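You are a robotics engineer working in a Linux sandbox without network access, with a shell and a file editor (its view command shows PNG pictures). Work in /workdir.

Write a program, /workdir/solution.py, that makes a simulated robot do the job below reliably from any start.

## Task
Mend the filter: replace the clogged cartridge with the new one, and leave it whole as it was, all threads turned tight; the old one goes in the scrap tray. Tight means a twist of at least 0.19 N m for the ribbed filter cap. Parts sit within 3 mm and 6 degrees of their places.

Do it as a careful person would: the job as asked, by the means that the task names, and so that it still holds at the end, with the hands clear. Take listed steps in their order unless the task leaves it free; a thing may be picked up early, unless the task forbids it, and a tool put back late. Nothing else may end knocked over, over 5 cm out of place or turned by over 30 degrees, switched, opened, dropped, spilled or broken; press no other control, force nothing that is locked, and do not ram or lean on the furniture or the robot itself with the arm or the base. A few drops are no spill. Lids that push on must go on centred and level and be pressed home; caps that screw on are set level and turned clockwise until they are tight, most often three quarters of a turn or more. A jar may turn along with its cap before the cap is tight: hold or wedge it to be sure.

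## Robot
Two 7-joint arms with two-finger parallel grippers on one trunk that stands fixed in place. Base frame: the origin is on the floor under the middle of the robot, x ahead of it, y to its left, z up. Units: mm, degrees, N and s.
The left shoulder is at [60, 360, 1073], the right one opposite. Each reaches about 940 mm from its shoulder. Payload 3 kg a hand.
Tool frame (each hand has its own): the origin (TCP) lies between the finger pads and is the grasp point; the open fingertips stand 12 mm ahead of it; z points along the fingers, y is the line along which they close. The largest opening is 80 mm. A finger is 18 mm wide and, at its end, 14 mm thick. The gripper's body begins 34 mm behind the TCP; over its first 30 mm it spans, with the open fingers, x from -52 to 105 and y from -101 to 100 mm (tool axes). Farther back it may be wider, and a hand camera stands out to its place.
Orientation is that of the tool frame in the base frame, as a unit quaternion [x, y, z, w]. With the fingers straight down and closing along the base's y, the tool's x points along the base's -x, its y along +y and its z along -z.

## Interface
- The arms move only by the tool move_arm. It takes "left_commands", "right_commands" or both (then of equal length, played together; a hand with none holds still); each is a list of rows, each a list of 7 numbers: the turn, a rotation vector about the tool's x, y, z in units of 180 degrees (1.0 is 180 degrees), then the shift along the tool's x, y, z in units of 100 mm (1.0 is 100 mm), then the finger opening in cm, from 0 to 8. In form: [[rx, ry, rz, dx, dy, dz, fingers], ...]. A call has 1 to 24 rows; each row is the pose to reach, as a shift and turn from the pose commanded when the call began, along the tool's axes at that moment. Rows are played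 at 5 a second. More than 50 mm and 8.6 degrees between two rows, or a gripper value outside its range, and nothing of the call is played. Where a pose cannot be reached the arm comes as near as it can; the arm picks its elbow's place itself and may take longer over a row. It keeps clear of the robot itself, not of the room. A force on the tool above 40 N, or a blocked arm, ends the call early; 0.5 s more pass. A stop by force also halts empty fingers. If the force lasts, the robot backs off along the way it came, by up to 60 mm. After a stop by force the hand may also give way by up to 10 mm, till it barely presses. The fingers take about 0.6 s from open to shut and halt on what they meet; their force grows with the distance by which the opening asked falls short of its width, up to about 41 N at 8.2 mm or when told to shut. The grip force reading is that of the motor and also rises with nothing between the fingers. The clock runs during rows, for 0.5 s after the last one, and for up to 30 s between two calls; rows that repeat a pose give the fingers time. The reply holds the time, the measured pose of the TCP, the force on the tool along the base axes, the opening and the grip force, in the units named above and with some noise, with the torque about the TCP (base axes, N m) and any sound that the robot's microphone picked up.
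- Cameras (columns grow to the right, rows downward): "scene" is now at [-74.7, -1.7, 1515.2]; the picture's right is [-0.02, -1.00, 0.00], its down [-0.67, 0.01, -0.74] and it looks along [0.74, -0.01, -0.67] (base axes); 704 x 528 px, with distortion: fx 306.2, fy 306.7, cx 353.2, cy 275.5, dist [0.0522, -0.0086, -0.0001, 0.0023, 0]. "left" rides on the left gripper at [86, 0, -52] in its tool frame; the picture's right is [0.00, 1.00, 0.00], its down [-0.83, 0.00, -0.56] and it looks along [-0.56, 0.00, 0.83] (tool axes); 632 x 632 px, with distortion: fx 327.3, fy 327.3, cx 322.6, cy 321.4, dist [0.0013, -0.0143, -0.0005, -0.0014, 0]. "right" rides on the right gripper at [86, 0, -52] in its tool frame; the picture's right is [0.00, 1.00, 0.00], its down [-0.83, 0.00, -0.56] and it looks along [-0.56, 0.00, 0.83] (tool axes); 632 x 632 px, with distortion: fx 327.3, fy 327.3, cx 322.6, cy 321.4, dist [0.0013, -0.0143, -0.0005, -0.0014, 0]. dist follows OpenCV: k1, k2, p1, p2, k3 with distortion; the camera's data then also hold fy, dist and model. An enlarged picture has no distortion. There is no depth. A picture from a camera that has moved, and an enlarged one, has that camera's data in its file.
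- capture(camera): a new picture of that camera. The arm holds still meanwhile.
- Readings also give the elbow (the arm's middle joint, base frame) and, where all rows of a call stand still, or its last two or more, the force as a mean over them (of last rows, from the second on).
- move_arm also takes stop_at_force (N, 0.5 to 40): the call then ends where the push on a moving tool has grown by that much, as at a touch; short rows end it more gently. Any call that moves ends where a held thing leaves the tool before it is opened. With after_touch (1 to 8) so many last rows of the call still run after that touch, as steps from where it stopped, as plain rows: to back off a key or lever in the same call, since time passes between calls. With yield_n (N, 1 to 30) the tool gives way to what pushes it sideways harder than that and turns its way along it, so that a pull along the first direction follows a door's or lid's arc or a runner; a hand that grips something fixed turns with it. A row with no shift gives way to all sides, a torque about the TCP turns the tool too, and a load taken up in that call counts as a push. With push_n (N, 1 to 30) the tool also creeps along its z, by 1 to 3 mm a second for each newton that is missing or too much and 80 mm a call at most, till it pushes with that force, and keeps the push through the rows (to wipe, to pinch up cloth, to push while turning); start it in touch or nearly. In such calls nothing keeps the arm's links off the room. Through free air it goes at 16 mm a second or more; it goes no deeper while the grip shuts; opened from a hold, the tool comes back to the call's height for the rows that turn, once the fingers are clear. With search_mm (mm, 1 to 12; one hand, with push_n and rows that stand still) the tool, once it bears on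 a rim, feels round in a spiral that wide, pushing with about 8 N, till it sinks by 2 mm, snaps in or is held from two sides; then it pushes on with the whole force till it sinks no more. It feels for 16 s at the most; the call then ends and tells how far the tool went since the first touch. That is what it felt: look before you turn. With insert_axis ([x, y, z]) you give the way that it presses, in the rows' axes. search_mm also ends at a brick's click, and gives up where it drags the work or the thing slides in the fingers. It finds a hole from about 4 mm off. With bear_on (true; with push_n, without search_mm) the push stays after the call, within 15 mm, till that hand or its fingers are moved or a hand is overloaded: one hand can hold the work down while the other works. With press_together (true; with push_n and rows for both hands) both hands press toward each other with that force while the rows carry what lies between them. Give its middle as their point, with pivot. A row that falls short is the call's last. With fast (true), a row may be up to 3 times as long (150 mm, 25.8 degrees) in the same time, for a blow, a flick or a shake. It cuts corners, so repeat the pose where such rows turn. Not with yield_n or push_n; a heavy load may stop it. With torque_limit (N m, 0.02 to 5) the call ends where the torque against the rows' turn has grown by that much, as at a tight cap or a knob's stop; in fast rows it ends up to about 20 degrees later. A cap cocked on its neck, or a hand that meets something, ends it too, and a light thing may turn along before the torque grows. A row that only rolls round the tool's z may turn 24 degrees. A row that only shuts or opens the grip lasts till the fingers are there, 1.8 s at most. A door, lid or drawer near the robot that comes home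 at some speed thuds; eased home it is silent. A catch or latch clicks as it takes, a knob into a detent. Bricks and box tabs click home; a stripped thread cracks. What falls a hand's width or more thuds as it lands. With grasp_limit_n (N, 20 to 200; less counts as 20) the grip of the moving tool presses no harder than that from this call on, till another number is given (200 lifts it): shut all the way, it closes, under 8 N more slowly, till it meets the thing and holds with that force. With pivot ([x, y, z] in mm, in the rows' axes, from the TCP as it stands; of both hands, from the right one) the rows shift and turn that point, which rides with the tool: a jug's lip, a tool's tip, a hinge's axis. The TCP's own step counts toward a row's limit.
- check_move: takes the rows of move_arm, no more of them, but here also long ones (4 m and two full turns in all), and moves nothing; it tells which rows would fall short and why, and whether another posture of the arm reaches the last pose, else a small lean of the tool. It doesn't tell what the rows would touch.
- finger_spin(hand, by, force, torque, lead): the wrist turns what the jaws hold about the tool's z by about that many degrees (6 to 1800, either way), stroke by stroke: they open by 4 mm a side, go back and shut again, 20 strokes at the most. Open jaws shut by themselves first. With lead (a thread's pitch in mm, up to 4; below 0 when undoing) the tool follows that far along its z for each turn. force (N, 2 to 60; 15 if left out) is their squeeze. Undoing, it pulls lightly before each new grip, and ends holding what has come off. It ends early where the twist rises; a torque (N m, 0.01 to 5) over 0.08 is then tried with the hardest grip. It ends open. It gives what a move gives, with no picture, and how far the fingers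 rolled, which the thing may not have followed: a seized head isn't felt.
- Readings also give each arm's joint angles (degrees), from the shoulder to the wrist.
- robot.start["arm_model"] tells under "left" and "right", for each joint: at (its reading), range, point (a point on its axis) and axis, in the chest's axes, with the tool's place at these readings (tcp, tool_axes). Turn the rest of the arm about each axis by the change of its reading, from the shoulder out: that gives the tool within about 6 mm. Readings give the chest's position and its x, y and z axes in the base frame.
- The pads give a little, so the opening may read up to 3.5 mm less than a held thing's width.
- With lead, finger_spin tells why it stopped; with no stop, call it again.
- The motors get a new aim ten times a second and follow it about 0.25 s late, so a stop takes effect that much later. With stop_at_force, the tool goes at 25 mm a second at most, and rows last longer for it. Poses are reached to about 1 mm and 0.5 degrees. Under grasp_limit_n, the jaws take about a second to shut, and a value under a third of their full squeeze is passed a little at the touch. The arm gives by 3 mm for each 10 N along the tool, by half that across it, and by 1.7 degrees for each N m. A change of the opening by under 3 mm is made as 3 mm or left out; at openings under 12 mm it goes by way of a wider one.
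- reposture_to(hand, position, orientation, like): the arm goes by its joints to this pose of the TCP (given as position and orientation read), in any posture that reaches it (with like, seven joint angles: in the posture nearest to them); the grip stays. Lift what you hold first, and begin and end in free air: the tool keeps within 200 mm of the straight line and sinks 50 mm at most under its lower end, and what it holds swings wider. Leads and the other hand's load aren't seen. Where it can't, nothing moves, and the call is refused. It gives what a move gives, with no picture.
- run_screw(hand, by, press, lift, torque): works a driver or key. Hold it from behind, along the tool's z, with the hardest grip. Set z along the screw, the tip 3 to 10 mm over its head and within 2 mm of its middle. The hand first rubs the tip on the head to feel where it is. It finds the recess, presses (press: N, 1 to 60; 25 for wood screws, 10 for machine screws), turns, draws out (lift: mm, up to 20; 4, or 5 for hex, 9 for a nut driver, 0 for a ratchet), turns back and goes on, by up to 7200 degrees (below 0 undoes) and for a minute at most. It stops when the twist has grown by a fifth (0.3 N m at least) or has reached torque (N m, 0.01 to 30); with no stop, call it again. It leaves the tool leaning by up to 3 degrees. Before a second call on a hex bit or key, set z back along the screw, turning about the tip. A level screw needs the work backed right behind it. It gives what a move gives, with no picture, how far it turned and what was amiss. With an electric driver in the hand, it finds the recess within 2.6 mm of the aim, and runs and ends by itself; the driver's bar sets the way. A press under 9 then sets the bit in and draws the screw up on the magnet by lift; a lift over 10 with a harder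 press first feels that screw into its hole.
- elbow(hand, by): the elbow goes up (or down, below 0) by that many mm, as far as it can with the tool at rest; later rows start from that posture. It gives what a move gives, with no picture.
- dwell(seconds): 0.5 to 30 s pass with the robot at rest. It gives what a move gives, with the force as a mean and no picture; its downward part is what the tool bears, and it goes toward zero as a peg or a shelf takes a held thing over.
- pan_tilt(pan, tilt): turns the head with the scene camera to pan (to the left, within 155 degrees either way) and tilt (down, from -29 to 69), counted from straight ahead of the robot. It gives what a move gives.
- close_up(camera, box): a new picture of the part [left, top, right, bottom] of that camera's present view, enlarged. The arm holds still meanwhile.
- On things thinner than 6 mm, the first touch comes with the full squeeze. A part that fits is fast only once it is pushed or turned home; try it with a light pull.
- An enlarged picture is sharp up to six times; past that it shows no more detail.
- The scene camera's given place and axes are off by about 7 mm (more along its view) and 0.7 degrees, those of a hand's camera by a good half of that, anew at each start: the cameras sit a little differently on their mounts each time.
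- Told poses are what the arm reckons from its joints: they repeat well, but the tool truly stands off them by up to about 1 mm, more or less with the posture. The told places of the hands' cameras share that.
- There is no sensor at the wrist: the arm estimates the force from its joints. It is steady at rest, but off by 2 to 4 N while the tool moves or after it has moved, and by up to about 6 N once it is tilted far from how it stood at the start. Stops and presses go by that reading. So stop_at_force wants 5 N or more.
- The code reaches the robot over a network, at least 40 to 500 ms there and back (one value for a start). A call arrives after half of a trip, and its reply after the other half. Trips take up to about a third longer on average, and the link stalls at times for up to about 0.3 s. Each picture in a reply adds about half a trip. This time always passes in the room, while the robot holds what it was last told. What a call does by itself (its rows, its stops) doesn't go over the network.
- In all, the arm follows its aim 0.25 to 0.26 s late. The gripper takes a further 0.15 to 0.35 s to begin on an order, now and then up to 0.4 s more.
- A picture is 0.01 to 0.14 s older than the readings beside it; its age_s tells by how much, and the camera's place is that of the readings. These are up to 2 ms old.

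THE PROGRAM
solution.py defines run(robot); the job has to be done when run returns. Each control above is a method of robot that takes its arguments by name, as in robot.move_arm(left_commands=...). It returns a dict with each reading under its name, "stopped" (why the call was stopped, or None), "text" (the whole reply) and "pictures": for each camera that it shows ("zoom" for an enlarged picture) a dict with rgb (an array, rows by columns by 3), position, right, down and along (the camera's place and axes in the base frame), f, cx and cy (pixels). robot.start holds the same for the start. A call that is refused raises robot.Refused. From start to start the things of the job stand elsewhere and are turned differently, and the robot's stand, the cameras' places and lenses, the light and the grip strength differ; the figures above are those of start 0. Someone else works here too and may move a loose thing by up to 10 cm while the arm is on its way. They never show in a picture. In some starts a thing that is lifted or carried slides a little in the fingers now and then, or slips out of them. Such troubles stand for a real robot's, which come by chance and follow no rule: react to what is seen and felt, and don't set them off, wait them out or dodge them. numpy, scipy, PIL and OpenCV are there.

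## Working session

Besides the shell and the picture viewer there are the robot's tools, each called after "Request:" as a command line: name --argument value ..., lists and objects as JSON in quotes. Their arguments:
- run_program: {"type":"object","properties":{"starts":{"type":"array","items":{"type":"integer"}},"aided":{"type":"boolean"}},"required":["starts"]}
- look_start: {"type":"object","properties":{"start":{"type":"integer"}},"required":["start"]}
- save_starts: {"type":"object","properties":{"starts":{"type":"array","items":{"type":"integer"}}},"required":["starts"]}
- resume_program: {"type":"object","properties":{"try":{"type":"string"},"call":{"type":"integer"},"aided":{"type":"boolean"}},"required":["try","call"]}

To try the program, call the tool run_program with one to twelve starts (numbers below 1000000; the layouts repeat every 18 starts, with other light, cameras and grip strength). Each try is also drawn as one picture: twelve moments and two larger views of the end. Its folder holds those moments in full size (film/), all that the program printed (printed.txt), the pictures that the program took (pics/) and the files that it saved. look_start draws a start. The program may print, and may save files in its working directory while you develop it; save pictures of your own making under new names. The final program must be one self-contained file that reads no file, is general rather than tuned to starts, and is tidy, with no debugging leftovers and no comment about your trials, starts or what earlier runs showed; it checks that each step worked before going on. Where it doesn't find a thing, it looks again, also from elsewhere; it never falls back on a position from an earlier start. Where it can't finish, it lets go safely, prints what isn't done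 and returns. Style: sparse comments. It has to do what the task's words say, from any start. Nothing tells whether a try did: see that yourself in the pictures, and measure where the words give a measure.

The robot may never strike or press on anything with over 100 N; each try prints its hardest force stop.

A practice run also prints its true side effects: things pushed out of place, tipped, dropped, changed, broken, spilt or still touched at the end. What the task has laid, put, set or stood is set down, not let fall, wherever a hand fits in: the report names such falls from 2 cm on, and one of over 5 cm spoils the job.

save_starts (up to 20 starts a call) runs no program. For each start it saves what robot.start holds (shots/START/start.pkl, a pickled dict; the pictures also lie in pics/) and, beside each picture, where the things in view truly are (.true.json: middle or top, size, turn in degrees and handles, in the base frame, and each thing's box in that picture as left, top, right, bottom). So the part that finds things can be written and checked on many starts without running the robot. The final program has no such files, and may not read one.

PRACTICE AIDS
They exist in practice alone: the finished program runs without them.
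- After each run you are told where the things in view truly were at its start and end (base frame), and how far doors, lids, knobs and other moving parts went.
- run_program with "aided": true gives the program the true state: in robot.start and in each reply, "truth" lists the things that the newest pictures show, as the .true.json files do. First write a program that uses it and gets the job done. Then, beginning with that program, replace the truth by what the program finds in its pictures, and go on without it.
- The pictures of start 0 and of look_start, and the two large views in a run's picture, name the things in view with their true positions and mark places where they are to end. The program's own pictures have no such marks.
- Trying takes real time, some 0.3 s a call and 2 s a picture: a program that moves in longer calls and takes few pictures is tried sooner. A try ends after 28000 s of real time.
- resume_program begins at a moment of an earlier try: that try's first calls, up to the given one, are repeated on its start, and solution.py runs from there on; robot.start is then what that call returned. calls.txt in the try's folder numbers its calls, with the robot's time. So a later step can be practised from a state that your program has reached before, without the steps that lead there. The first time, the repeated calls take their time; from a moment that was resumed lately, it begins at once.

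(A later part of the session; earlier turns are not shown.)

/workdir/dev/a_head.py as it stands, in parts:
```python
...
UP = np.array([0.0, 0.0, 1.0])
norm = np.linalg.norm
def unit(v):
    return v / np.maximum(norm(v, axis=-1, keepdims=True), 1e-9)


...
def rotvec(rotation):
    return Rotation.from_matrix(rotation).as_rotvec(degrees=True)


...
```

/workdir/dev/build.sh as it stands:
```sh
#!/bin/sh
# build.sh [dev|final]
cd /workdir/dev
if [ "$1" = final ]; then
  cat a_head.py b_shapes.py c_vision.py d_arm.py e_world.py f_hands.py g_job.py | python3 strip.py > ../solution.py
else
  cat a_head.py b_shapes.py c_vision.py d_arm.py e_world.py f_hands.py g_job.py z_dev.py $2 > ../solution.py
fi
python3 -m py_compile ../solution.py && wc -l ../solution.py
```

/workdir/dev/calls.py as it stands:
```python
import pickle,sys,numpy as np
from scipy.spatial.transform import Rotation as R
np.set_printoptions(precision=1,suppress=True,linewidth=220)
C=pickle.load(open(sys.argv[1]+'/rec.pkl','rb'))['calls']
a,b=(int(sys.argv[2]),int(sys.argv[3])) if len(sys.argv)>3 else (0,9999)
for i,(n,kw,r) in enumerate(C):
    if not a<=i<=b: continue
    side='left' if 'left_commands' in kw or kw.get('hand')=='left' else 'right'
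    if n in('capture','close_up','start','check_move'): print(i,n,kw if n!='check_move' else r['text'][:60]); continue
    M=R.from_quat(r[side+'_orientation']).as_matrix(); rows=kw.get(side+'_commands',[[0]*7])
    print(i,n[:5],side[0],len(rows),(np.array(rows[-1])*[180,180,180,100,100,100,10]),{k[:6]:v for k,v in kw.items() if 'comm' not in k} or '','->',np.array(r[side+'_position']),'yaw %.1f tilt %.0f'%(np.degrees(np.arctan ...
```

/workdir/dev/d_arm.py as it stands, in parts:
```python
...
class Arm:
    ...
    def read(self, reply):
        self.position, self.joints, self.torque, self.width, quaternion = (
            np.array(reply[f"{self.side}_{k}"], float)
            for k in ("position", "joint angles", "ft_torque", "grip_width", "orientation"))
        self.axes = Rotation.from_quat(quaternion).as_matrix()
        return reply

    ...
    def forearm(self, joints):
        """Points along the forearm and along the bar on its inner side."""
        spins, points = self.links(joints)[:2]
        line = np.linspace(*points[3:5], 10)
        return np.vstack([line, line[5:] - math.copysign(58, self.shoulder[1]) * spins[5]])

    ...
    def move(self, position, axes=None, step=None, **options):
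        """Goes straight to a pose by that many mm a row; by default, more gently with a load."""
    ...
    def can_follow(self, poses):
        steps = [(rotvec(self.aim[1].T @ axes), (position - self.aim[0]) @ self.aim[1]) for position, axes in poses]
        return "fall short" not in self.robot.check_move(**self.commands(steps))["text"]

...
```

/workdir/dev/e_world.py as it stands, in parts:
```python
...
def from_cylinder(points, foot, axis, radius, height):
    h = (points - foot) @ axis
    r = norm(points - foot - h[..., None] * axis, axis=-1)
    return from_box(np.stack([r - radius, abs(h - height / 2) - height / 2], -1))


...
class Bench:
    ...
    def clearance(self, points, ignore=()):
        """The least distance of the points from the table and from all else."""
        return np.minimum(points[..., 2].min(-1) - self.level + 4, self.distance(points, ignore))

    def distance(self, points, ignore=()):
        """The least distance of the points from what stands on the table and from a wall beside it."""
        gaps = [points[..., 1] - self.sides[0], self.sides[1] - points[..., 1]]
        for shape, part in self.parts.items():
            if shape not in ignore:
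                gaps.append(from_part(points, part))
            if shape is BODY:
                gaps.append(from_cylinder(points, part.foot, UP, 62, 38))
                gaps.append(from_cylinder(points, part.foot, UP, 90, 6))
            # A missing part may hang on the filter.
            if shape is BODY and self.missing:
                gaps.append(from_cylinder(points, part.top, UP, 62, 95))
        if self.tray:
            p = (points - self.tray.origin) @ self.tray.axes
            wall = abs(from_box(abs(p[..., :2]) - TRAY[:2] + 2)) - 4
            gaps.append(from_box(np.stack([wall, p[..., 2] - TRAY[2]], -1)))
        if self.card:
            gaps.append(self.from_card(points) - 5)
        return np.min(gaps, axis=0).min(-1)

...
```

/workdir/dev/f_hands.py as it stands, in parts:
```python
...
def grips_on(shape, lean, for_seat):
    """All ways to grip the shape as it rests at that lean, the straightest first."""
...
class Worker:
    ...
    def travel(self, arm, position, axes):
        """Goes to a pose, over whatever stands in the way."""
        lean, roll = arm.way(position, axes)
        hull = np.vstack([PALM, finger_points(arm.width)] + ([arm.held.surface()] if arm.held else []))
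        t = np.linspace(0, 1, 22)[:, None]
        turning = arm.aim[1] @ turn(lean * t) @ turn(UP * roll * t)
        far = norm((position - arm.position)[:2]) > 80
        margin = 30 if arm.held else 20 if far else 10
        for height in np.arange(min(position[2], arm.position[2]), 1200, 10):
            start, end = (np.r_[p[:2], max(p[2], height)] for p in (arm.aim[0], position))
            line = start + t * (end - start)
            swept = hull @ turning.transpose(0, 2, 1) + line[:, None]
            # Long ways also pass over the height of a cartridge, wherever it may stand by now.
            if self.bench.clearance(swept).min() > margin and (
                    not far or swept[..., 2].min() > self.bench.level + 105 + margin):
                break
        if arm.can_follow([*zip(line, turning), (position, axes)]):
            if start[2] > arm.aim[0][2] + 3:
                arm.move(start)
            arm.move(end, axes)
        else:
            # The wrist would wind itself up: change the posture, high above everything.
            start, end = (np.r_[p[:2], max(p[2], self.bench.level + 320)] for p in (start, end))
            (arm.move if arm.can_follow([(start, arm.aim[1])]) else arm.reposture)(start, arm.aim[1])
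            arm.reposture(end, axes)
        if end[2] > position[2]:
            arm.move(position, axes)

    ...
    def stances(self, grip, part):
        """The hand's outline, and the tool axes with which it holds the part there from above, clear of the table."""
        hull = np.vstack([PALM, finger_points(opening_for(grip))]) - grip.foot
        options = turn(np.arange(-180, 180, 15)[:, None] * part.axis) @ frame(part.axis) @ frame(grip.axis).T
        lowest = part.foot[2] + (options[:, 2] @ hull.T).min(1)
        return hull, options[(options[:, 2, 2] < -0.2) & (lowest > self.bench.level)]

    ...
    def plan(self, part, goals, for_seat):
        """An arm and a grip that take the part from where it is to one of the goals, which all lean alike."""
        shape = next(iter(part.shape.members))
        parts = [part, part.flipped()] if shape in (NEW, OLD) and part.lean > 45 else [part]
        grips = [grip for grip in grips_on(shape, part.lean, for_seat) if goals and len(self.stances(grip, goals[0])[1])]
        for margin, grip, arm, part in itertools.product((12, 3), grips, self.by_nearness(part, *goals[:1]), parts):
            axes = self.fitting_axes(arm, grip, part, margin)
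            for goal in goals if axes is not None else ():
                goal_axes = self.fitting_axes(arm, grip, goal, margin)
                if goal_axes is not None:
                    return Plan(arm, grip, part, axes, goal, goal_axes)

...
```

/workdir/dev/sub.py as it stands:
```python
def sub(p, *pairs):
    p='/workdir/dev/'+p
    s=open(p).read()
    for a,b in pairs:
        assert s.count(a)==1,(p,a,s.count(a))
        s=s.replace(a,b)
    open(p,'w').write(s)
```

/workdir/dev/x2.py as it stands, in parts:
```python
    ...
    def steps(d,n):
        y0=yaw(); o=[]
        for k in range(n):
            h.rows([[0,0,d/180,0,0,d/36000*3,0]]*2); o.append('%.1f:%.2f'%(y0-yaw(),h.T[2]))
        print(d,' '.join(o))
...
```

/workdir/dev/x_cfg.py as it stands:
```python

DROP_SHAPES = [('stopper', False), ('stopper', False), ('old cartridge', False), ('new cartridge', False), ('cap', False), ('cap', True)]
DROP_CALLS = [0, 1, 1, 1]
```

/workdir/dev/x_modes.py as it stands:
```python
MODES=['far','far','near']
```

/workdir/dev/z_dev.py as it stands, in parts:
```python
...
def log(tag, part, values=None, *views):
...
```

```bash
cd /workdir/dev; python3 - <<'E'
exec(open('sub.py').read())
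sub('e_world.py',("from_cylinder(points, part.foot, UP, 90, 6)","from_cylinder(points, part.foot, UP, 110, 10)"))
sub('d_arm.py',('''        steps = [(rotvec(self.aim[1].T @ axes), (position - self.aim[0]) @ self.aim[1]) for position, axes in poses]
        return''','''        steps, last = [], 0 * UP
        for position, axes in poses:
            short = rotvec(self.aim[1].T @ axes)
            last = min(short, short - 360 * unit(short), key=lambda w: norm(w - last))
            steps.append((last, (position - self.aim[0]) @ self.aim[1]))
        return'''))
sub('f_hands.py',('''        if arm.can_follow([*zip(line, turning), (position, axes)]):
            if start[2] > arm.aim[0][2] + 3:
                arm.move(start)
            arm.move(end, axes)
        else:
            # The wrist would wind itself up: change the posture, high above everything.
            start, end = (np.r_[p[:2], max(p[2], self.bench.level + 320)] for p in (start, end))
''','''        straight = arm.can_follow([*zip(line, turning), (position, axes)])
        if straight:
            if start[2] > arm.aim[0][2] + 3:
                arm.move(start)
            arm.move(end, axes)
        lowered = arm.forearm(arm.joints) + position - end - UP * 125
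        if not straight or (abs(arm.joints[2]) > 35 and self.bench.clearance(lowered) < 82):
            # The wrist would wind itself up, or the elbow has swung: change the posture, high above everything.
            log("REPOSTURE", None, [straight, *arm.joints])
            start, end = (np.r_[p[:2], max(p[2], self.bench.level + 320)] for p in (arm.aim[0], end))
'''),('''        grips = [grip for grip in grips_on(shape, part.lean, for_seat) if goals and len(self.stances(grip, goals[0])[1])]
''','''        grips = [g for g in grips_on(shape, part.lean, for_seat) if goals and len(self.stances(g, goals[0])[1])]
'''))
E
awk 'length>120{print FILENAME": "FNR}' [a-g]_*.py; ./build.sh dev "x_modes.py x_push.py"
```

```text
1642 ../solution.py
```

Request:
run_program --starts '[1,3,8,5,7,11,21,0,2,4]'

```text
start 1: the program ran to its end; ended at 256 s after 138 calls; force stops 0; side effects: none; picture: runs/033_start1/film.png
truly, at the start (base frame, mm): washer filter body middle [578.0, -100.0, 802.0], turned -73.0 degrees; cartridge middle [604.0, -290.0, 794.0], turned -173.0 degrees; ribbed filter cap middle [578.0, -100.0, 882.0], turned -73.0 degrees; clogged cartridge middle [578.0, -100.0, 837.0], turned -73.0 degrees; scrap tray top [620.0, 260.0, 744.0], turned -90.0 degrees; scrap tray middle [620.0, 260.0, 757.0], turned -90.0 degrees
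truly, at the end (base frame, mm): washer filter body middle [578.0, -100.0, 802.0], turned -73.0 degrees; cartridge middle [538.0, -331.0, 794.0], turned 37.0 degrees; ribbed filter cap middle [578.0, -100.0, 882.0], turned -73.0 degrees; clogged cartridge middle [578.0, -100.0, 837.0], turned -73.0 degrees; scrap tray top [620.0, 260.0, 744.0], turned -90.0 degrees; filter leaflet middle [850.0, -213.0, 873.0], turned -93.0 degrees; scrap tray middle [620.0, 260.0, 757.0], turned -90.0 degrees
[90 162s] True
[101 182s] SETUP near [ 545. -220.  758.] [ 0.95 -0.31  0.  ] card 139.0 body 124.0
[138 256s] RECOVERED
[138 256s] 107  193s push    new car [ 545. -220.  758.] 90* [-15.56 -47.52   0.     0.25   0.07  -0.97]
[138 256s] cpu 13 clock 255.6 MB 402

start 3: the program ran to its end; ended at 275 s after 140 calls; force stops 0; side effects: none; picture: runs/033_start3/film.png
truly, at the start (base frame, mm): washer filter body middle [759.0, -148.0, 802.0], turned -152.0 degrees; cartridge middle [719.0, -304.0, 794.0], turned 58.0 degrees; ribbed filter cap middle [759.0, -148.0, 882.0], turned -152.0 degrees; clogged cartridge middle [759.0, -148.0, 837.0], turned -152.0 degrees; scrap tray top [720.0, 260.0, 744.0], turned -90.0 degrees; scrap tray middle [720.0, 260.0, 757.0], turned -90.0 degrees
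truly, at the end (base frame, mm): washer filter body middle [759.0, -148.0, 802.0], turned -152.0 degrees; cartridge middle [538.0, -330.0, 794.0], turned -119.0 degrees; ribbed filter cap middle [759.0, -148.0, 882.0], turned -152.0 degrees; clogged cartridge middle [759.0, -148.0, 837.0], turned -152.0 degrees; scrap tray top [720.0, 260.0, 744.0], turned -90.0 degrees
[99 194s] False
[113 217s] SETUP far [ 904. -415.  759.] [ 0.48  0.88 -0.01] card 40.0 body 303.0
[140 274s] RECOVERED
[140 274s] 
[140 274s] cpu 13 clock 274.5 MB 398

start 8: the program ran to its end; ended at 310 s after 142 calls; force stops 0; side effects: none; picture: runs/033_start8/film.png
truly, at the start (base frame, mm): washer filter body middle [657.0, -13.0, 802.0], turned -88.0 degrees; cartridge middle [680.0, -210.0, 794.0], turned 5.0 degrees; ribbed filter cap middle [657.0, -13.0, 882.0], turned -88.0 degrees; clogged cartridge middle [657.0, -13.0, 837.0], turned -88.0 degrees; scrap tray top [620.0, 210.0, 744.0], turned -90.0 degrees; scrap tray middle [620.0, 210.0, 757.0], turned -90.0 degrees
truly, at the end (base frame, mm): washer filter body middle [657.0, -13.0, 802.0], turned -88.0 degrees; cartridge middle [541.0, -331.0, 794.0], turned -15.0 degrees; ribbed filter cap middle [657.0, -13.0, 882.0], turned -88.0 degrees; clogged cartridge middle [657.0, -13.0, 837.0], turned -88.0 degrees; scrap tray top [620.0, 210.0, 744.0], turned -90.0 degrees; scrap tray middle [620.0, 210.0, 757.0], turned -90.0 degrees
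[91 191s] False
[101 210s] SETUP far [ 854. -187.  757.] [-0.23  0.97 -0.05] card 9.0 body 263.0
[142 310s] RECOVERED
[142 310s] 107  223s push    new car [ 855. -189.  757.] 90* [-125.9   -32.38    0.      0.41    0.09   -0.91]
[142 310s] cpu 14 clock 310.1 MB 402

start 5: the program ran to its end; ended at 283 s after 153 calls; force stops 0; side effects: none; picture: runs/033_start5/film.png
truly, at the start (base frame, mm): washer filter body middle [643.0, -162.0, 802.0], turned -126.0 degrees; cartridge middle [483.0, -85.0, 794.0], turned 154.0 degrees; ribbed filter cap middle [643.0, -162.0, 882.0], turned -126.0 degrees; clogged cartridge middle [643.0, -162.0, 837.0], turned -126.0 degrees; scrap tray top [570.0, 210.0, 744.0], turned -90.0 degrees; scrap tray middle [570.0, 210.0, 757.0], turned -90.0 degrees
truly, at the end (base frame, mm): washer filter body middle [643.0, -162.0, 802.0], turned -126.0 degrees; cartridge middle [539.0, -330.0, 794.0], turned 15.0 degrees; ribbed filter cap middle [643.0, -162.0, 882.0], turned -126.0 degrees; clogged cartridge middle [643.0, -162.0, 837.0], turned -126.0 degrees; scrap tray top [570.0, 210.0, 744.0], turned -90.0 degrees; filter leaflet middle [873.0, -154.0, 873.0], turned -88.0 degrees; scrap tray middle [570.0, 210.0, 757.0], turned -90.0 degrees
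[94 164s] False
[105 181s] SETUP far [ 771. -350.  757.] [-0.06  1.   -0.  ] card -3.0 body 227.0
[153 283s] RECOVERED
[153 283s] 115  198s push    new car [ 772. -350.  757.] 90* [   7.99 -129.75    0.      0.57    0.01   -0.82]
[153 283s] cpu 14 clock 282.9 MB 398

start 7: the program ran to its end; ended at 274 s after 151 calls; force stops 0; side effects: none; picture: runs/033_start7/film.png
truly, at the start (base frame, mm): washer filter body middle [560.0, -1.0, 802.0], turned -71.0 degrees; cartridge middle [658.0, -366.0, 794.0], turned 113.0 degrees; ribbed filter cap middle [560.0, -1.0, 882.0], turned -71.0 degrees; clogged cartridge middle [560.0, -1.0, 837.0], turned -71.0 degrees; scrap tray top [570.0, 310.0, 744.0], turned -90.0 degrees; scrap tray middle [570.0, 310.0, 757.0], turned -90.0 degrees
truly, at the end (base frame, mm): washer filter body middle [560.0, -1.0, 802.0], turned -71.0 degrees; cartridge middle [539.0, -331.0, 794.0], turned 180.0 degrees; ribbed filter cap middle [560.0, -1.0, 882.0], turned -71.0 degrees; clogged cartridge middle [560.0, -1.0, 837.0], turned -71.0 degrees; scrap tray top [570.0, 310.0, 744.0], turned -90.0 degrees; filter leaflet middle [876.0, -160.0, 873.0], turned -110.0 degrees; scrap tray middle [570.0, 310.0, 757.0], turned -90.0 degrees
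[90 150s] False
[102 169s] SETUP far [ 721. -231.  758.] [0.08 1.   0.  ] card 0.0 body 282.0
[151 274s] RECOVERED
[151 274s] 112  185s push    new car [ 721. -231.  758.] 90* [-129.56   10.69    0.      0.7    -0.31   -0.64]
[151 274s] cpu 15 clock 273.7 MB 403

start 11: the program ran to its end; ended at 304 s after 146 calls; force stops 0; side effects: none; picture: runs/033_start11/film.png
truly, at the start (base frame, mm): washer filter body middle [725.0, -40.0, 802.0], turned -174.0 degrees; cartridge middle [622.0, -254.0, 794.0], turned 5.0 degrees; ribbed filter cap middle [725.0, -40.0, 882.0], turned -174.0 degrees; clogged cartridge middle [725.0, -40.0, 837.0], turned -174.0 degrees; scrap tray top [670.0, 260.0, 744.0], turned -90.0 degrees; scrap tray middle [670.0, 260.0, 757.0], turned -90.0 degrees
truly, at the end (base frame, mm): washer filter body middle [725.0, -40.0, 802.0], turned -174.0 degrees; cartridge middle [539.0, -331.0, 794.0], turned -134.0 degrees; ribbed filter cap middle [725.0, -40.0, 882.0], turned -174.0 degrees; clogged cartridge middle [725.0, -40.0, 837.0], turned -174.0 degrees; scrap tray top [670.0, 260.0, 744.0], turned -90.0 degrees
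[92 183s] False
[102 202s] SETUP near [ 712. -153.  757.] [0.98 0.18 0.  ] card 70.0 body 115.0
[133 275s] extra {'right hand would fall short': 'row 20, 21, 22, 23 (row 20: joint 5, 7 at its end (1 is at the shoulder); short by 4.0 mm and 5.0 degrees; another posture of the arm reaches the last pose)'}
[146 304s] RECOVERED
[146 304s] 108  213s push    new car [ 712. -153.  758.] 90* [  23.46 -127.87    0.      0.25    0.08   -0.97]
[146 304s] cpu 12 clock 304.1 MB 398

start 21: the program ran to its end; ended at 312 s after 124 calls; force stops 0; side effects: none; picture: runs/033_start21/film.png
truly, at the start (base frame, mm): washer filter body middle [759.0, -148.0, 802.0], turned -152.0 degrees; cartridge middle [719.0, -304.0, 794.0], turned 58.0 degrees; ribbed filter cap middle [759.0, -148.0, 882.0], turned -152.0 degrees; clogged cartridge middle [759.0, -148.0, 837.0], turned -152.0 degrees; scrap tray top [720.0, 260.0, 744.0], turned -90.0 degrees
truly, at the end (base frame, mm): washer filter body middle [759.0, -148.0, 802.0], turned -152.0 degrees; cartridge middle [945.0, -331.0, 756.0], turned 2.0 degrees; ribbed filter cap middle [759.0, -148.0, 882.0], turned -152.0 degrees; clogged cartridge middle [759.0, -148.0, 837.0], turned -152.0 degrees; scrap tray top [720.0, 260.0, 744.0], turned -90.0 degrees; filter leaflet middle [1090.0, -149.0, 873.0], turned -100.0 degrees
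[92 193s] False
[100 207s] SETUP far [ 945. -331.  757.] [-0.04  1.   -0.  ] card -2.0 body 261.0
[106 219s] Trouble: the new cartridge cannot be gripped where it is.
[114 253s] Trouble: the new cartridge cannot be gripped where it is.
[122 288s] Trouble: the new cartridge cannot be gripped where it is.
[124 312s] 
[124 312s] cpu 70 clock 311.5 MB 398

start 0: the program ran to its end; ended at 306 s after 141 calls; force stops 0; side effects: none; picture: runs/033_start0/film.png
truly, at the start (base frame, mm): washer filter body middle [741.0, -124.0, 802.0], turned -112.0 degrees; cartridge middle [674.0, -344.0, 794.0], turned -13.0 degrees; ribbed filter cap middle [741.0, -124.0, 882.0], turned -112.0 degrees; clogged cartridge middle [741.0, -124.0, 837.0], turned -112.0 degrees; scrap tray top [670.0, 260.0, 744.0], turned -90.0 degrees; scrap tray middle [670.0, 260.0, 757.0], turned -90.0 degrees
truly, at the end (base frame, mm): washer filter body middle [741.0, -124.0, 802.0], turned -112.0 degrees; cartridge middle [540.0, -332.0, 794.0], turned 30.0 degrees; ribbed filter cap middle [741.0, -124.0, 882.0], turned -112.0 degrees; clogged cartridge middle [741.0, -124.0, 837.0], turned -112.0 degrees; scrap tray top [670.0, 260.0, 744.0], turned -90.0 degrees
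[92 194s] True
[101 212s] SETUP near [ 633. -185.  758.] [-0.28  0.96  0.  ] card 233.0 body 123.0
[141 306s] RECOVERED
[141 306s] 107  224s push    new car [ 633. -185.  757.] 90* [-47.98 -14.06   0.     0.25   0.08  -0.97]
[141 306s] cpu 12 clock 305.7 MB 398

start 2: the program ran to its end; ended at 419 s after 197 calls; force stops 0; side effects: none; picture: runs/033_start2/film.png
truly, at the start (base frame, mm): washer filter body middle [676.0, -34.0, 802.0], turned -95.0 degrees; cartridge middle [772.0, -208.0, 794.0], turned 131.0 degrees; ribbed filter cap middle [676.0, -34.0, 882.0], turned -95.0 degrees; clogged cartridge middle [676.0, -34.0, 837.0], turned -95.0 degrees; scrap tray top [720.0, 210.0, 744.0], turned -90.0 degrees; scrap tray middle [720.0, 210.0, 757.0], turned -90.0 degrees
truly, at the end (base frame, mm): washer filter body middle [676.0, -34.0, 802.0], turned -95.0 degrees; cartridge middle [538.0, -331.0, 794.0], turned 45.0 degrees; ribbed filter cap middle [676.0, -34.0, 882.0], turned -95.0 degrees; clogged cartridge middle [676.0, -34.0, 837.0], turned -95.0 degrees; scrap tray top [720.0, 210.0, 744.0], turned -90.0 degrees
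[69 132s]       stop: stopped in row 7 (right hand): the held thing left the tool; the commanded pose is now the measured one
[69 132s] Trouble: the new cartridge slipped out of the fingers.
[93 187s]       stop: stopped in row 10 (right hand): the held thing left the tool; the commanded pose is now the measured one
[93 187s] Trouble: the new cartridge slipped out of the fingers.
[114 225s]       stop: stopped in row 8 (right hand): the held thing left the tool; the commanded pose is now the measured one
[114 225s] Trouble: the new cartridge slipped out of the fingers.
[158 329s] False
[170 354s] SETUP far [ 909. -262.  758.] [ 0.91  0.42 -0.01] card 33.0 body 326.0
[197 419s] RECOVERED
[197 419s] 
[197 419s] cpu 20 clock 419.2 MB 398

start 4: the program ran to its end; ended at 278 s after 150 calls; force stops 0; side effects: none; picture: runs/033_start4/film.png
truly, at the start (base frame, mm): washer filter body middle [751.0, 17.0, 802.0], turned -137.0 degrees; cartridge middle [592.0, -7.0, 794.0], turned -3.0 degrees; ribbed filter cap middle [751.0, 17.0, 882.0], turned -137.0 degrees; clogged cartridge middle [751.0, 17.0, 837.0], turned -137.0 degrees; scrap tray top [720.0, 310.0, 744.0], turned -90.0 degrees; scrap tray middle [720.0, 310.0, 757.0], turned -90.0 degrees
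truly, at the end (base frame, mm): washer filter body middle [751.0, 17.0, 802.0], turned -137.0 degrees; cartridge middle [540.0, -331.0, 794.0], turned -60.0 degrees; ribbed filter cap middle [751.0, 17.0, 882.0], turned -137.0 degrees; clogged cartridge middle [751.0, 17.0, 837.0], turned -137.0 degrees; scrap tray top [720.0, 310.0, 744.0], turned -90.0 degrees
[93 168s] False
[107 189s] SETUP far [ 879. -140.  759.] [-0.21  0.98 -0.01] card -0.0 body 203.0
[150 278s] RECOVERED
[150 278s] 115  202s push    new car [ 879. -140.  759.] 90* [-126.94  -28.02    0.      0.55    0.15   -0.82]
[150 278s] cpu 16 clock 278.2 MB 398
```

```bash
cd /workdir; python3 dev/calls.py runs/033_start2 62 135 x | grep -v -e capture -e check_move | cut -c1-220; grep -h -e REPOST runs/033_*/log.txt
```

```text
62 move_ r 14 [-11.1 -49.2 -23.7   0.3  -0.7  33.   54.9]  -> [ 772.2 -207.9  886.4] yaw 37.7 tilt 50 w 55.0 F [-1.0, 0.8, -3.9] Tz -0.26  
64 move_ r 13 [ 0.   0.   0.  34.7  0.1 29.  54.9] {'stop_a': 9} -> [ 772.2 -207.1  841.5] yaw 37.7 tilt 50 w 55.0 F [-1.1, 2.0, -2.2] Tz -0.19  
65 move_ r 2 [0. 0. 0. 0. 0. 0. 0.] {'grasp_': 200} -> [ 772.3 -207.2  841.5] yaw 37.7 tilt 50 w 33.3 F [-1.2, 2.1, -2.4] Tz -0.2  
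66 move_ r 10 [ 0.   0.   0.  -9.2 -0.  -7.7  0. ] {'stop_a': 10} -> [ 772.6 -207.1  852.9] yaw 37.7 tilt 50 w 33.3 F [-2.7, 1.6, -6.6] Tz -0.34  
67 move_ r 4 [  0.    0.    0.  -13.6  -0.  -11.8   0. ]  -> [ 771.2 -207.2  871. ] yaw 37.7 tilt 50 w 33.3 F [-0.2, 2.4, -5.6] Tz -0.35  
69 move_ r 11 [  0.    0.    0.  -84.3  -0.1 -70.8   0. ]  -> [ 771.6 -207.9  949.8] yaw 37.6 tilt 50 w 0.0 F [-0.1, 1.3, -6.1] Tz -0.25  stopped in row 7 (right hand):
70 move_ r 2 [ 0.  0.  0.  0.  0.  0. 30.]  -> [ 771.8 -208.   949.7] yaw 37.6 tilt 50 w 30.1 F [0.6, 1.0, -5.7] Tz -0.1  
71 move_ r 4 [ 0.   0.   0.  -8.2 -0.  -6.9 30. ]  -> [ 771.9 -207.8  960.1] yaw 37.6 tilt 50 w 30.1 F [-0.3, 1.5, -4.8] Tz -0.29  
73 move_ r 17 [-23.7  46.1 -50.9  43.6   0.   36.5  30. ]  -> [ 771.8 -208.6  903.3] yaw 92.1 tilt 0 w 30.1 F [-1.2, 0.4, 0.0] Tz 0.07  
76 move_ r 6 [ -0.   -0.    4.6  52.7 -66.5  20.6  30. ]  -> [ 839.6 -258.6  882.3] yaw 87.3 tilt 0 w 30.1 F [-0.7, 1.9, -0.9] Tz 0.0  
77 move_ r 4 [ 0.   0.1 -0.  -0.1 -0.1  9.8 30. ]  -> [ 840.  -258.6  873.1] yaw 87.3 tilt 0 w 30.1 F [-0.7, -0.5, 1.9] Tz -0.05  
80 move_ r 19 [  0.    0.   80.    0.5  -1.  -15.   30. ]  -> [ 841.  -258.6  888.1] yaw 7.5 tilt 0 w 30.1 F [-0.3, 2.4, -0.8] Tz -0.06  
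83 move_ r 24 [  34.5    3.2 -101.    25.3   23.7   64.6   54.9]  -> [ 812.6 -238.4  823.2] yaw 114.7 tilt 30 w 55.0 F [-0.2, -1.0, -0.5] Tz -0.05  
84 move_ r 9 [  2.7   9.3 -32.9 -16.6  10.7  12.2  54.9]  -> [ 804.3 -232.2  802.9] yaw 144.2 tilt 40 w 55.0 F [-0.4, 0.2, -0.5] Tz -0.13  
86 move_ r 13 [ -0.    0.    0.1 -28.9  -0.   34.5  54.9] {'stop_a': 9} -> [ 804.2 -232.7  757.7] yaw 144.2 tilt 40 w 55.0 F [-0.1, 0.1, 1.3] Tz -0.34  
87 move_ r 2 [0. 0. 0. 0. 0. 0. 0.] {'grasp_': 200} -> [ 804.2 -232.7  757.9] yaw 144.2 tilt 40 w 33.3 F [-0.2, 0.2, 1.4] Tz -0.33  
88 move_ r 10 [ 0.   0.   0.   7.7  0.  -9.2  0. ] {'stop_a': 10} -> [ 804.  -231.9  769.4] yaw 144.2 tilt 40 w 33.0 F [1.2, -0.7, -2.7] Tz -0.06  
89 move_ r 4 [  0.    0.    0.   11.7   0.1 -13.9   0. ]  -> [ 804.3 -232.1  787.7] yaw 143.9 tilt 40 w 33.0 F [0.0, -0.6, -1.4] Tz 0.02  
91 move_ r 18 [   0.     0.     0.   121.5    0.4 -145.9    0. ]  -> [ 803.7 -232.5  978.3] yaw 143.8 tilt 40 w 33.0 F [1.0, -1.1, -1.8] Tz -0.11  
92 move_ r 24 [-10.6 -32.  101.4 -20.2  38.1 -16.6   0. ]  -> [ 760.6 -247.6  977.6] yaw 43.5 tilt 21 w 33.0 F [0.6, -1.1, -1.7] Tz 0.06  
93 move_ r 24 [-28.5  18.1 101.3  39.   18.6 -16.6   0. ]  -> [ 741.6 -254.2  978. ] yaw 4.7 tilt 22 w 0.0 F [1.8, 1.2, -1.7] Tz 0.05  stopped in row 10 (right hand)
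94 move_ r 2 [ 0.  0.  0.  0.  0.  0. 30.]  -> [ 741.7 -254.4  977.8] yaw 4.7 tilt 22 w 30.1 F [0.5, 0.2, -1.7] Tz 0.08  
95 move_ r 4 [ 0.   0.   0.  -1.3  1.3 -4.6 30. ]  -> [ 741.8 -254.7  982.9] yaw 4.7 tilt 22 w 30.1 F [-0.2, 2.5, -0.6] Tz -0.07  
97 move_ r 20 [  0.5  23.9 -85.1  21.1 -20.6  73.8  30. ]  -> [ 741.9 -254.4  903.7] yaw 88.5 tilt 0 w 30.1 F [-0.1, 0.2, 1.5] Tz -0.14  
100 move_ r 6 [  0.   -0.   -1.1 -25.3 -65.2  28.8  30. ]  -> [ 807.3 -230.4  874.6] yaw 90.2 tilt 0 w 30.1 F [-1.1, -0.4, -2.8] Tz 0.0  
103 move_ r 19 [ -0.1  -0.   80.1   0.7   1.7 -13.5  30. ]  -> [ 806.2 -231.4  888.6] yaw 9.8 tilt 0 w 30.1 F [-1.5, -0.2, -0.6] Tz -0.05  
106 move_ r 6 [  0.1   0.4 -14.2 -38.6   9.3  85.   54.9]  -> [ 842.2 -215.6  803.5] yaw 23.9 tilt 0 w 55.0 F [-0.1, 1.9, -0.7] Tz -0.04  
108 move_ r 13 [ 0.1 -0.  -0.  -0.3 -0.  45.  54.9] {'stop_a': 9} -> [ 842.1 -215.6  758.5] yaw 23.9 tilt 0 w 55.0 F [-0.1, -1.0, 2.2] Tz -0.07  
109 move_ r 2 [0. 0. 0. 0. 0. 0. 0.] {'grasp_': 200} -> [ 842.1 -215.6  758.5] yaw 23.9 tilt 0 w 32.0 F [0.2, -0.9, 2.0] Tz -0.06  
110 move_ r 10 [  0.    0.    0.    0.1   0.  -12.    0. ] {'stop_a': 10} -> [ 842.9 -215.2  770.1] yaw 23.9 tilt 0 w 32.0 F [-0.6, 0.8, -3.8] Tz -0.01  
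111 move_ r 4 [  0.    0.    0.    0.3   0.  -18.1   0. ]  -> [ 841.9 -215.1  788.4] yaw 23.9 tilt 0 w 32.0 F [0.3, -0.9, -2.7] Tz -0.05  
113 move_ r 11 [   0.     0.     0.     0.6    0.2 -110.     0. ]  -> [ 842.2 -215.1  898.2] yaw 23.9 tilt 0 w 32.0 F [-0.1, -0.3, -1.2] Tz -0.17  
114 move_ r 16 [  0.3  -0.2 -66.  117.4  85.9   0.8   0. ]  -> [ 769.9 -199.1  898.4] yaw 57.4 tilt 0 w 0.0 F [0.3, 2.3, -1.4] Tz -0.18  stopped in row 8 (right hand):
115 move_ r 2 [ 0.  0.  0.  0.  0.  0. 30.]  -> [ 769.6 -199.3  898.6] yaw 57.4 tilt 0 w 30.1 F [-0.4, 2.2, -1.6] Tz -0.27  
116 move_ r 7 [  0.    0.    0.   -0.   -0.2 -61.8  30. ]  -> [ 769.6 -199.4  959.8] yaw 57.4 tilt 0 w 30.1 F [-1.4, 1.6, -2.4] Tz -0.06  
118 move_ r 10 [ -0.2  -0.1 -35.4  -0.1   0.1  56.6  30. ]  -> [ 769.6 -198.7  903.3] yaw 93.0 tilt 0 w 30.1 F [-0.2, 1.1, 0.7] Tz 0.05  
121 move_ r 5 [  0.    0.    0.   -7.8 -40.   31.2  30. ]  -> [ 809.2 -189.   872.5] yaw 92.9 tilt 0 w 30.1 F [-1.5, -0.3, 1.5] Tz -0.05  
124 move_ r 19 [  0.    0.   80.    0.    0.3 -15.8  30. ]  -> [ 809.4 -189.8  888. ] yaw 12.9 tilt 0 w 30.1 F [-0.6, 0.0, -1.9] Tz -0.05  
127 move_ r 24 [-32.4  -2.8 101.8  27.1 -17.7  59.7  54.9]  -> [ 786.  -213.1  828.8] yaw -94.9 tilt 28 w 55.0 F [0.2, 2.1, -3.0] Tz -0.1  
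128 move_ r 11 [ -4.4  11.2  42.8 -17.1 -15.7  15.6  54.9]  -> [ 777.2 -222.4  804.1] yaw -134.2 tilt 40 w 55.0 F [-1.3, 4.5, -2.9] Tz -0.23  
130 move_ r 13 [ -0.1  -0.   -0.  -28.9   0.1  34.6  54.9] {'stop_a': 9} -> [ 777.7 -222.5  759.1] yaw -134.2 tilt 40 w 55.0 F [-0.8, 1.2, -2.2] Tz -0.26  
131 move_ r 2 [0. 0. 0. 0. 0. 0. 0.] {'grasp_': 200} -> [ 777.6 -222.7  758.3] yaw -134.2 tilt 40 w 32.6 F [-0.1, 2.4, -4.0] Tz -0.1  
132 move_ r 10 [ 0.   0.   0.   7.7 -0.  -9.2  0. ] {'stop_a': 10} -> [ 777.6 -222.5  770.4] yaw -134.2 tilt 40 w 32.6 F [-0.5, 1.9, -5.6] Tz -0.15  
133 move_ r 4 [  0.    0.    0.   11.7  -0.  -13.9   0. ]  -> [ 777.9 -222.5  788.5] yaw -134.2 tilt 40 w 32.6 F [0.1, 3.1, -3.8] Tz -0.24  
135 move_ r 11 [  0.    0.    0.   70.6   0.1 -84.1   0. ]  -> [ 777.3 -222.3  898.3] yaw -134.2 tilt 40 w 32.6 F [-2.3, -0.1, -5.3] Tz -0.15  
133  275s REPOSTURE [   0.   -10.9   37.1   17.7  117.  -144.5   28.1  -32.6]
```

```bash
cd /workdir/dev; ./build.sh dev "x_cfg.py x_drop.py"
```

```text
1639 ../solution.py
```

Request:
run_program --starts '[0,1,3,4,5,7,8,9,10,11,12,13]'

```text
start 0: the program ran to its end; ended at 765 s after 360 calls; force stops 0; side effects: none; picture: runs/034_start0/film.png
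truly, at the start (base frame, mm): washer filter body middle [741.0, -124.0, 802.0], turned -112.0 degrees; cartridge middle [674.0, -344.0, 794.0], turned -13.0 degrees; ribbed filter cap middle [741.0, -124.0, 882.0], turned -112.0 degrees; clogged cartridge middle [741.0, -124.0, 837.0], turned -112.0 degrees; scrap tray top [670.0, 260.0, 744.0], turned -90.0 degrees; scrap tray middle [670.0, 260.0, 757.0], turned -90.0 degrees
truly, at the end (base frame, mm): washer filter body middle [741.0, -125.0, 802.0], turned -112.0 degrees; cartridge middle [742.0, -125.0, 837.0], turned 3.0 degrees; ribbed filter cap middle [741.0, -125.0, 882.0], turned -124.0 degrees; clogged cartridge middle [672.0, 263.0, 798.0], turned -95.0 degrees; scrap tray top [670.0, 260.0, 744.0], turned -90.0 degrees
[131 277s] extra {'left hand would fall short': 'row 3, 4, 5, 6, 7, 8, 9, 10, 11, 12, 13, 14, 15, 16, 17, 18, 19, 20, 21, 22, 23 (row 3: joint 4 at its end (1 is at the shoulder); short by 16.0 mm and 1.0 degrees; another posture of the arm reaches the last pose)'}
[132 277s] extra {'left hand would fall short': 'row 1 (row 1: the arm is stretched; short by 62.0 mm and 0.0 degrees; no clear posture reaches the last pose from here; it does with the tool turned by [-15.0, -26.0, 0.0] degrees about the base axes)'}
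[204 427s] TEST DROP ('stopper', False) [671. 264. 922.]
[204 427s] Trouble: the stopper slipped out of the fingers.
[360 765s] The filter is mended.
[360 765s] cpu 23 clock 765.2 MB 398

start 1: the program ran to its end; ended at 684 s after 367 calls; force stops 0; side effects: none; picture: runs/034_start1/film.png
truly, at the start (base frame, mm): washer filter body middle [578.0, -100.0, 802.0], turned -73.0 degrees; cartridge middle [604.0, -290.0, 794.0], turned -173.0 degrees; ribbed filter cap middle [578.0, -100.0, 882.0], turned -73.0 degrees; clogged cartridge middle [578.0, -100.0, 837.0], turned -73.0 degrees; scrap tray top [620.0, 260.0, 744.0], turned -90.0 degrees; scrap tray middle [620.0, 260.0, 757.0], turned -90.0 degrees
truly, at the end (base frame, mm): washer filter body middle [578.0, -100.0, 802.0], turned -73.0 degrees; cartridge middle [578.0, -100.0, 837.0], turned -155.0 degrees; ribbed filter cap middle [578.0, -100.0, 882.0], turned 108.0 degrees; clogged cartridge middle [620.0, 269.0, 798.0], turned -41.0 degrees; scrap tray top [620.0, 260.0, 744.0], turned -90.0 degrees; scrap tray middle [620.0, 260.0, 757.0], turned -90.0 degrees
[101 187s] TEST DROP ('cap', False) [ 578. -100.  993.]
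[101 187s] Trouble: the cap slipped out of the fingers.
[259 470s] Trouble: the cap has moved.
[367 684s] The filter is mended.
[367 684s] cpu 23 clock 683.9 MB 402

start 3: the program ran to its end; ended at 1100 s after 605 calls; force stops 0; side effects: filter scrap was pushed out of place; picture: runs/034_start3/film.png
truly, at the start (base frame, mm): washer filter body middle [759.0, -148.0, 802.0], turned -152.0 degrees; cartridge middle [719.0, -304.0, 794.0], turned 58.0 degrees; ribbed filter cap middle [759.0, -148.0, 882.0], turned -152.0 degrees; clogged cartridge middle [759.0, -148.0, 837.0], turned -152.0 degrees; scrap tray top [720.0, 260.0, 744.0], turned -90.0 degrees; scrap tray middle [720.0, 260.0, 757.0], turned -90.0 degrees
truly, at the end (base frame, mm): washer filter body middle [759.0, -148.0, 802.0], turned -152.0 degrees; cartridge middle [759.0, -149.0, 837.0], turned 58.0 degrees; cartridge stopper middle [842.0, 62.0, 757.0], turned -62.0 degrees; ribbed filter cap middle [699.0, -420.0, 773.0], turned -120.0 degrees; clogged cartridge middle [870.0, 221.0, 761.0], turned 94.0 degrees; scrap tray top [894.0, 145.0, 744.0], turned -86.0 degrees
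[207 385s] TEST DROP ('stopper', False) [714. 266. 924.]
[207 385s] Trouble: the stopper slipped out of the fingers.
[295 555s] Trouble: the stopper sits badly in the fingers.
[296 557s] Trouble: there is no room for the stopper.
[355 664s] Trouble: the old cartridge is nowhere to be seen.
[404 748s] Trouble: the stopper is nowhere to be seen.
[453 834s] Trouble: the stopper is nowhere to be seen.
[502 918s] Trouble: the stopper is nowhere to be seen.
[551 1004s] Trouble: the stopper is nowhere to be seen.
[600 1089s] Trouble: the stopper is nowhere to be seen.
[605 1100s] Not done: find dropped parts, scrap old, insert stopper, put cap on, tighten, check.
[605 1100s] cpu 107 clock 1099.8 MB 398

start 4: the program ran to its end; ended at 782 s after 424 calls; force stops 0; side effects: none; picture: runs/034_start4/film.png
truly, at the start (base frame, mm): washer filter body middle [751.0, 17.0, 802.0], turned -137.0 degrees; cartridge middle [592.0, -7.0, 794.0], turned -3.0 degrees; ribbed filter cap middle [751.0, 17.0, 882.0], turned -137.0 degrees; clogged cartridge middle [751.0, 17.0, 837.0], turned -137.0 degrees; scrap tray top [720.0, 310.0, 744.0], turned -90.0 degrees; scrap tray middle [720.0, 310.0, 757.0], turned -90.0 degrees
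truly, at the end (base frame, mm): washer filter body middle [751.0, 17.0, 802.0], turned -137.0 degrees; cartridge middle [752.0, 17.0, 837.0], turned 14.0 degrees; ribbed filter cap middle [751.0, 17.0, 882.0], turned 8.0 degrees; clogged cartridge middle [725.0, 318.0, 798.0], turned -117.0 degrees; scrap tray top [720.0, 310.0, 744.0], turned -90.0 degrees
[102 181s] TEST DROP ('cap', False) [ 757. -103.  987.]
[102 181s] Trouble: the cap slipped out of the fingers.
[304 534s] Trouble: the cap does not go into its seat.
[424 782s] The filter is mended.
[424 782s] cpu 37 clock 781.7 MB 398

start 5: the program ran to its end; ended at 665 s after 375 calls; force stops 0; side effects: none; picture: runs/034_start5/film.png
truly, at the start (base frame, mm): washer filter body middle [643.0, -162.0, 802.0], turned -126.0 degrees; cartridge middle [483.0, -85.0, 794.0], turned 154.0 degrees; ribbed filter cap middle [643.0, -162.0, 882.0], turned -126.0 degrees; clogged cartridge middle [643.0, -162.0, 837.0], turned -126.0 degrees; scrap tray top [570.0, 210.0, 744.0], turned -90.0 degrees; scrap tray middle [570.0, 210.0, 757.0], turned -90.0 degrees
truly, at the end (base frame, mm): washer filter body middle [643.0, -161.0, 802.0], turned -126.0 degrees; cartridge middle [643.0, -161.0, 837.0], turned 144.0 degrees; ribbed filter cap middle [643.0, -161.0, 882.0], turned -122.0 degrees; clogged cartridge middle [568.0, 220.0, 798.0], turned -106.0 degrees; scrap tray top [570.0, 210.0, 744.0], turned -90.0 degrees; scrap tray middle [570.0, 210.0, 757.0], turned -90.0 degrees
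[207 366s] TEST DROP ('stopper', False) [566. 220. 901.]
[207 366s] Trouble: the stopper slipped out of the fingers.
[375 665s] The filter is mended.
[375 665s] cpu 23 clock 665.0 MB 398

start 7: the program ran to its end; ended at 670 s after 382 calls; force stops 0; side effects: none; picture: runs/034_start7/film.png
truly, at the start (base frame, mm): washer filter body middle [560.0, -1.0, 802.0], turned -71.0 degrees; cartridge middle [658.0, -366.0, 794.0], turned 113.0 degrees; ribbed filter cap middle [560.0, -1.0, 882.0], turned -71.0 degrees; clogged cartridge middle [560.0, -1.0, 837.0], turned -71.0 degrees; scrap tray top [570.0, 310.0, 744.0], turned -90.0 degrees; scrap tray middle [570.0, 310.0, 757.0], turned -90.0 degrees
truly, at the end (base frame, mm): washer filter body middle [560.0, 0.0, 802.0], turned -71.0 degrees; cartridge middle [560.0, -1.0, 837.0], turned 141.0 degrees; ribbed filter cap middle [560.0, 0.0, 882.0], turned -91.0 degrees; clogged cartridge middle [576.0, 315.0, 798.0], turned -31.0 degrees; scrap tray top [570.0, 310.0, 744.0], turned -90.0 degrees; scrap tray middle [570.0, 310.0, 757.0], turned -90.0 degrees
[207 356s] TEST DROP ('stopper', False) [575. 315. 900.]
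[207 356s] Trouble: the stopper slipped out of the fingers.
[382 670s] The filter is mended.
[382 670s] cpu 27 clock 670.2 MB 402

start 8: the program ran to its end; ended at 710 s after 342 calls; force stops 0; side effects: none; picture: runs/034_start8/film.png
truly, at the start (base frame, mm): washer filter body middle [657.0, -13.0, 802.0], turned -88.0 degrees; cartridge middle [680.0, -210.0, 794.0], turned 5.0 degrees; ribbed filter cap middle [657.0, -13.0, 882.0], turned -88.0 degrees; clogged cartridge middle [657.0, -13.0, 837.0], turned -88.0 degrees; scrap tray top [620.0, 210.0, 744.0], turned -90.0 degrees; scrap tray middle [620.0, 210.0, 757.0], turned -90.0 degrees
truly, at the end (base frame, mm): washer filter body middle [657.0, -13.0, 802.0], turned -88.0 degrees; cartridge middle [656.0, -13.0, 837.0], turned 13.0 degrees; ribbed filter cap middle [657.0, -13.0, 882.0], turned 51.0 degrees; clogged cartridge middle [622.0, 218.0, 798.0], turned -73.0 degrees; scrap tray top [620.0, 210.0, 744.0], turned -90.0 degrees; scrap tray middle [620.0, 210.0, 757.0], turned -90.0 degrees
[101 209s] TEST DROP ('cap', False) [656. -12. 983.]
[101 209s] Trouble: the cap slipped out of the fingers.
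[342 710s] The filter is mended.
[342 710s] cpu 21 clock 709.9 MB 402

start 9: the program ran to its end; ended at 724 s after 369 calls; force stops 0; side effects: none; picture: runs/034_start9/film.png
truly, at the start (base frame, mm): washer filter body middle [807.0, -108.0, 802.0], turned -63.0 degrees; cartridge middle [664.0, -138.0, 794.0], turned 28.0 degrees; ribbed filter cap middle [807.0, -108.0, 882.0], turned -63.0 degrees; clogged cartridge middle [807.0, -108.0, 837.0], turned -63.0 degrees; scrap tray top [770.0, 360.0, 744.0], turned -90.0 degrees; scrap tray middle [770.0, 360.0, 757.0], turned -90.0 degrees
truly, at the end (base frame, mm): washer filter body middle [807.0, -108.0, 802.0], turned -63.0 degrees; cartridge middle [808.0, -109.0, 837.0], turned 31.0 degrees; ribbed filter cap middle [807.0, -108.0, 882.0], turned -84.0 degrees; clogged cartridge middle [769.0, 370.0, 798.0], turned -35.0 degrees; scrap tray top [770.0, 360.0, 744.0], turned -90.0 degrees
[210 401s] TEST DROP ('stopper', False) [770. 370. 923.]
[210 401s] Trouble: the stopper slipped out of the fingers.
[369 724s] The filter is mended.
[369 724s] cpu 23 clock 723.9 MB 398

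start 10: the program ran to its end; ended at 663 s after 364 calls; force stops 0; side effects: none; picture: runs/034_start10/film.png
truly, at the start (base frame, mm): washer filter body middle [738.0, 26.0, 802.0], turned -122.0 degrees; cartridge middle [886.0, -87.0, 794.0], turned -103.0 degrees; ribbed filter cap middle [738.0, 26.0, 882.0], turned -122.0 degrees; clogged cartridge middle [738.0, 26.0, 837.0], turned -122.0 degrees; scrap tray top [670.0, 360.0, 744.0], turned -90.0 degrees; scrap tray middle [670.0, 360.0, 757.0], turned -90.0 degrees
truly, at the end (base frame, mm): washer filter body middle [738.0, 27.0, 802.0], turned -122.0 degrees; cartridge middle [738.0, 27.0, 837.0], turned -95.0 degrees; ribbed filter cap middle [738.0, 27.0, 882.0], turned -133.0 degrees; clogged cartridge middle [670.0, 370.0, 798.0], turned -99.0 degrees; scrap tray top [670.0, 360.0, 744.0], turned -90.0 degrees; scrap tray middle [670.0, 360.0, 757.0], turned -90.0 degrees
[203 361s] TEST DROP ('stopper', False) [670. 370. 919.]
[203 361s] Trouble: the stopper slipped out of the fingers.
[364 663s] The filter is mended.
[364 663s] cpu 23 clock 663.1 MB 402

start 11: the program ran to its end; ended at 725 s after 365 calls; force stops 0; side effects: none; picture: runs/034_start11/film.png
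truly, at the start (base frame, mm): washer filter body middle [725.0, -40.0, 802.0], turned -174.0 degrees; cartridge middle [622.0, -254.0, 794.0], turned 5.0 degrees; ribbed filter cap middle [725.0, -40.0, 882.0], turned -174.0 degrees; clogged cartridge middle [725.0, -40.0, 837.0], turned -174.0 degrees; scrap tray top [670.0, 260.0, 744.0], turned -90.0 degrees; scrap tray middle [670.0, 260.0, 757.0], turned -90.0 degrees
truly, at the end (base frame, mm): washer filter body middle [725.0, -40.0, 802.0], turned -174.0 degrees; cartridge middle [724.0, -40.0, 837.0], turned 18.0 degrees; ribbed filter cap middle [725.0, -40.0, 882.0], turned -168.0 degrees; clogged cartridge middle [672.0, 262.0, 798.0], turned -153.0 degrees; scrap tray top [670.0, 260.0, 744.0], turned -90.0 degrees
[206 398s] TEST DROP ('stopper', False) [672. 263. 929.]
[206 398s] Trouble: the stopper slipped out of the fingers.
[365 725s] The filter is mended.
[365 725s] cpu 23 clock 725.2 MB 398

start 12: the program ran to its end; ended at 683 s after 367 calls; force stops 0; side effects: none; picture: runs/034_start12/film.png
truly, at the start (base frame, mm): washer filter body middle [689.0, -165.0, 802.0], turned -15.0 degrees; cartridge middle [515.0, -397.0, 794.0], turned -129.0 degrees; ribbed filter cap middle [689.0, -165.0, 882.0], turned -15.0 degrees; clogged cartridge middle [689.0, -165.0, 837.0], turned -15.0 degrees; scrap tray top [620.0, 210.0, 744.0], turned -90.0 degrees; scrap tray middle [620.0, 210.0, 757.0], turned -90.0 degrees; filter leaflet middle [928.0, -9.0, 873.0], turned -90.0 degrees
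truly, at the end (base frame, mm): washer filter body middle [689.0, -166.0, 802.0], turned -15.0 degrees; cartridge middle [689.0, -166.0, 837.0], turned -114.0 degrees; ribbed filter cap middle [689.0, -166.0, 882.0], turned -25.0 degrees; clogged cartridge middle [624.0, 212.0, 798.0], turned 16.0 degrees; scrap tray top [620.0, 210.0, 744.0], turned -90.0 degrees; scrap tray middle [620.0, 210.0, 757.0], turned -90.0 degrees
[213 387s] TEST DROP ('stopper', False) [622. 212. 921.]
[213 387s] Trouble: the stopper slipped out of the fingers.
[367 683s] The filter is mended.
[367 683s] cpu 24 clock 683.0 MB 398

start 13: the program ran to its end; ended at 651 s after 359 calls; force stops 0; side effects: none; picture: runs/034_start13/film.png
truly, at the start (base frame, mm): washer filter body middle [686.0, 8.0, 802.0], turned -77.0 degrees; cartridge middle [647.0, -194.0, 794.0], turned -155.0 degrees; ribbed filter cap middle [686.0, 8.0, 882.0], turned -77.0 degrees; clogged cartridge middle [686.0, 8.0, 837.0], turned -77.0 degrees; scrap tray top [620.0, 310.0, 744.0], turned -90.0 degrees; scrap tray middle [620.0, 310.0, 757.0], turned -90.0 degrees
truly, at the end (base frame, mm): washer filter body middle [685.0, 8.0, 802.0], turned -77.0 degrees; cartridge middle [685.0, 8.0, 837.0], turned -148.0 degrees; ribbed filter cap middle [685.0, 8.0, 882.0], turned -87.0 degrees; clogged cartridge middle [622.0, 315.0, 798.0], turned -54.0 degrees; scrap tray top [620.0, 310.0, 744.0], turned -90.0 degrees; scrap tray middle [620.0, 310.0, 757.0], turned -90.0 degrees
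[241 410s] TEST DROP ('cap', True) [ 550. -151.  822.]
[241 410s] Trouble: the cap slipped out of the fingers.
[359 651s] The filter is mended.
[359 651s] cpu 31 clock 650.6 MB 402
```

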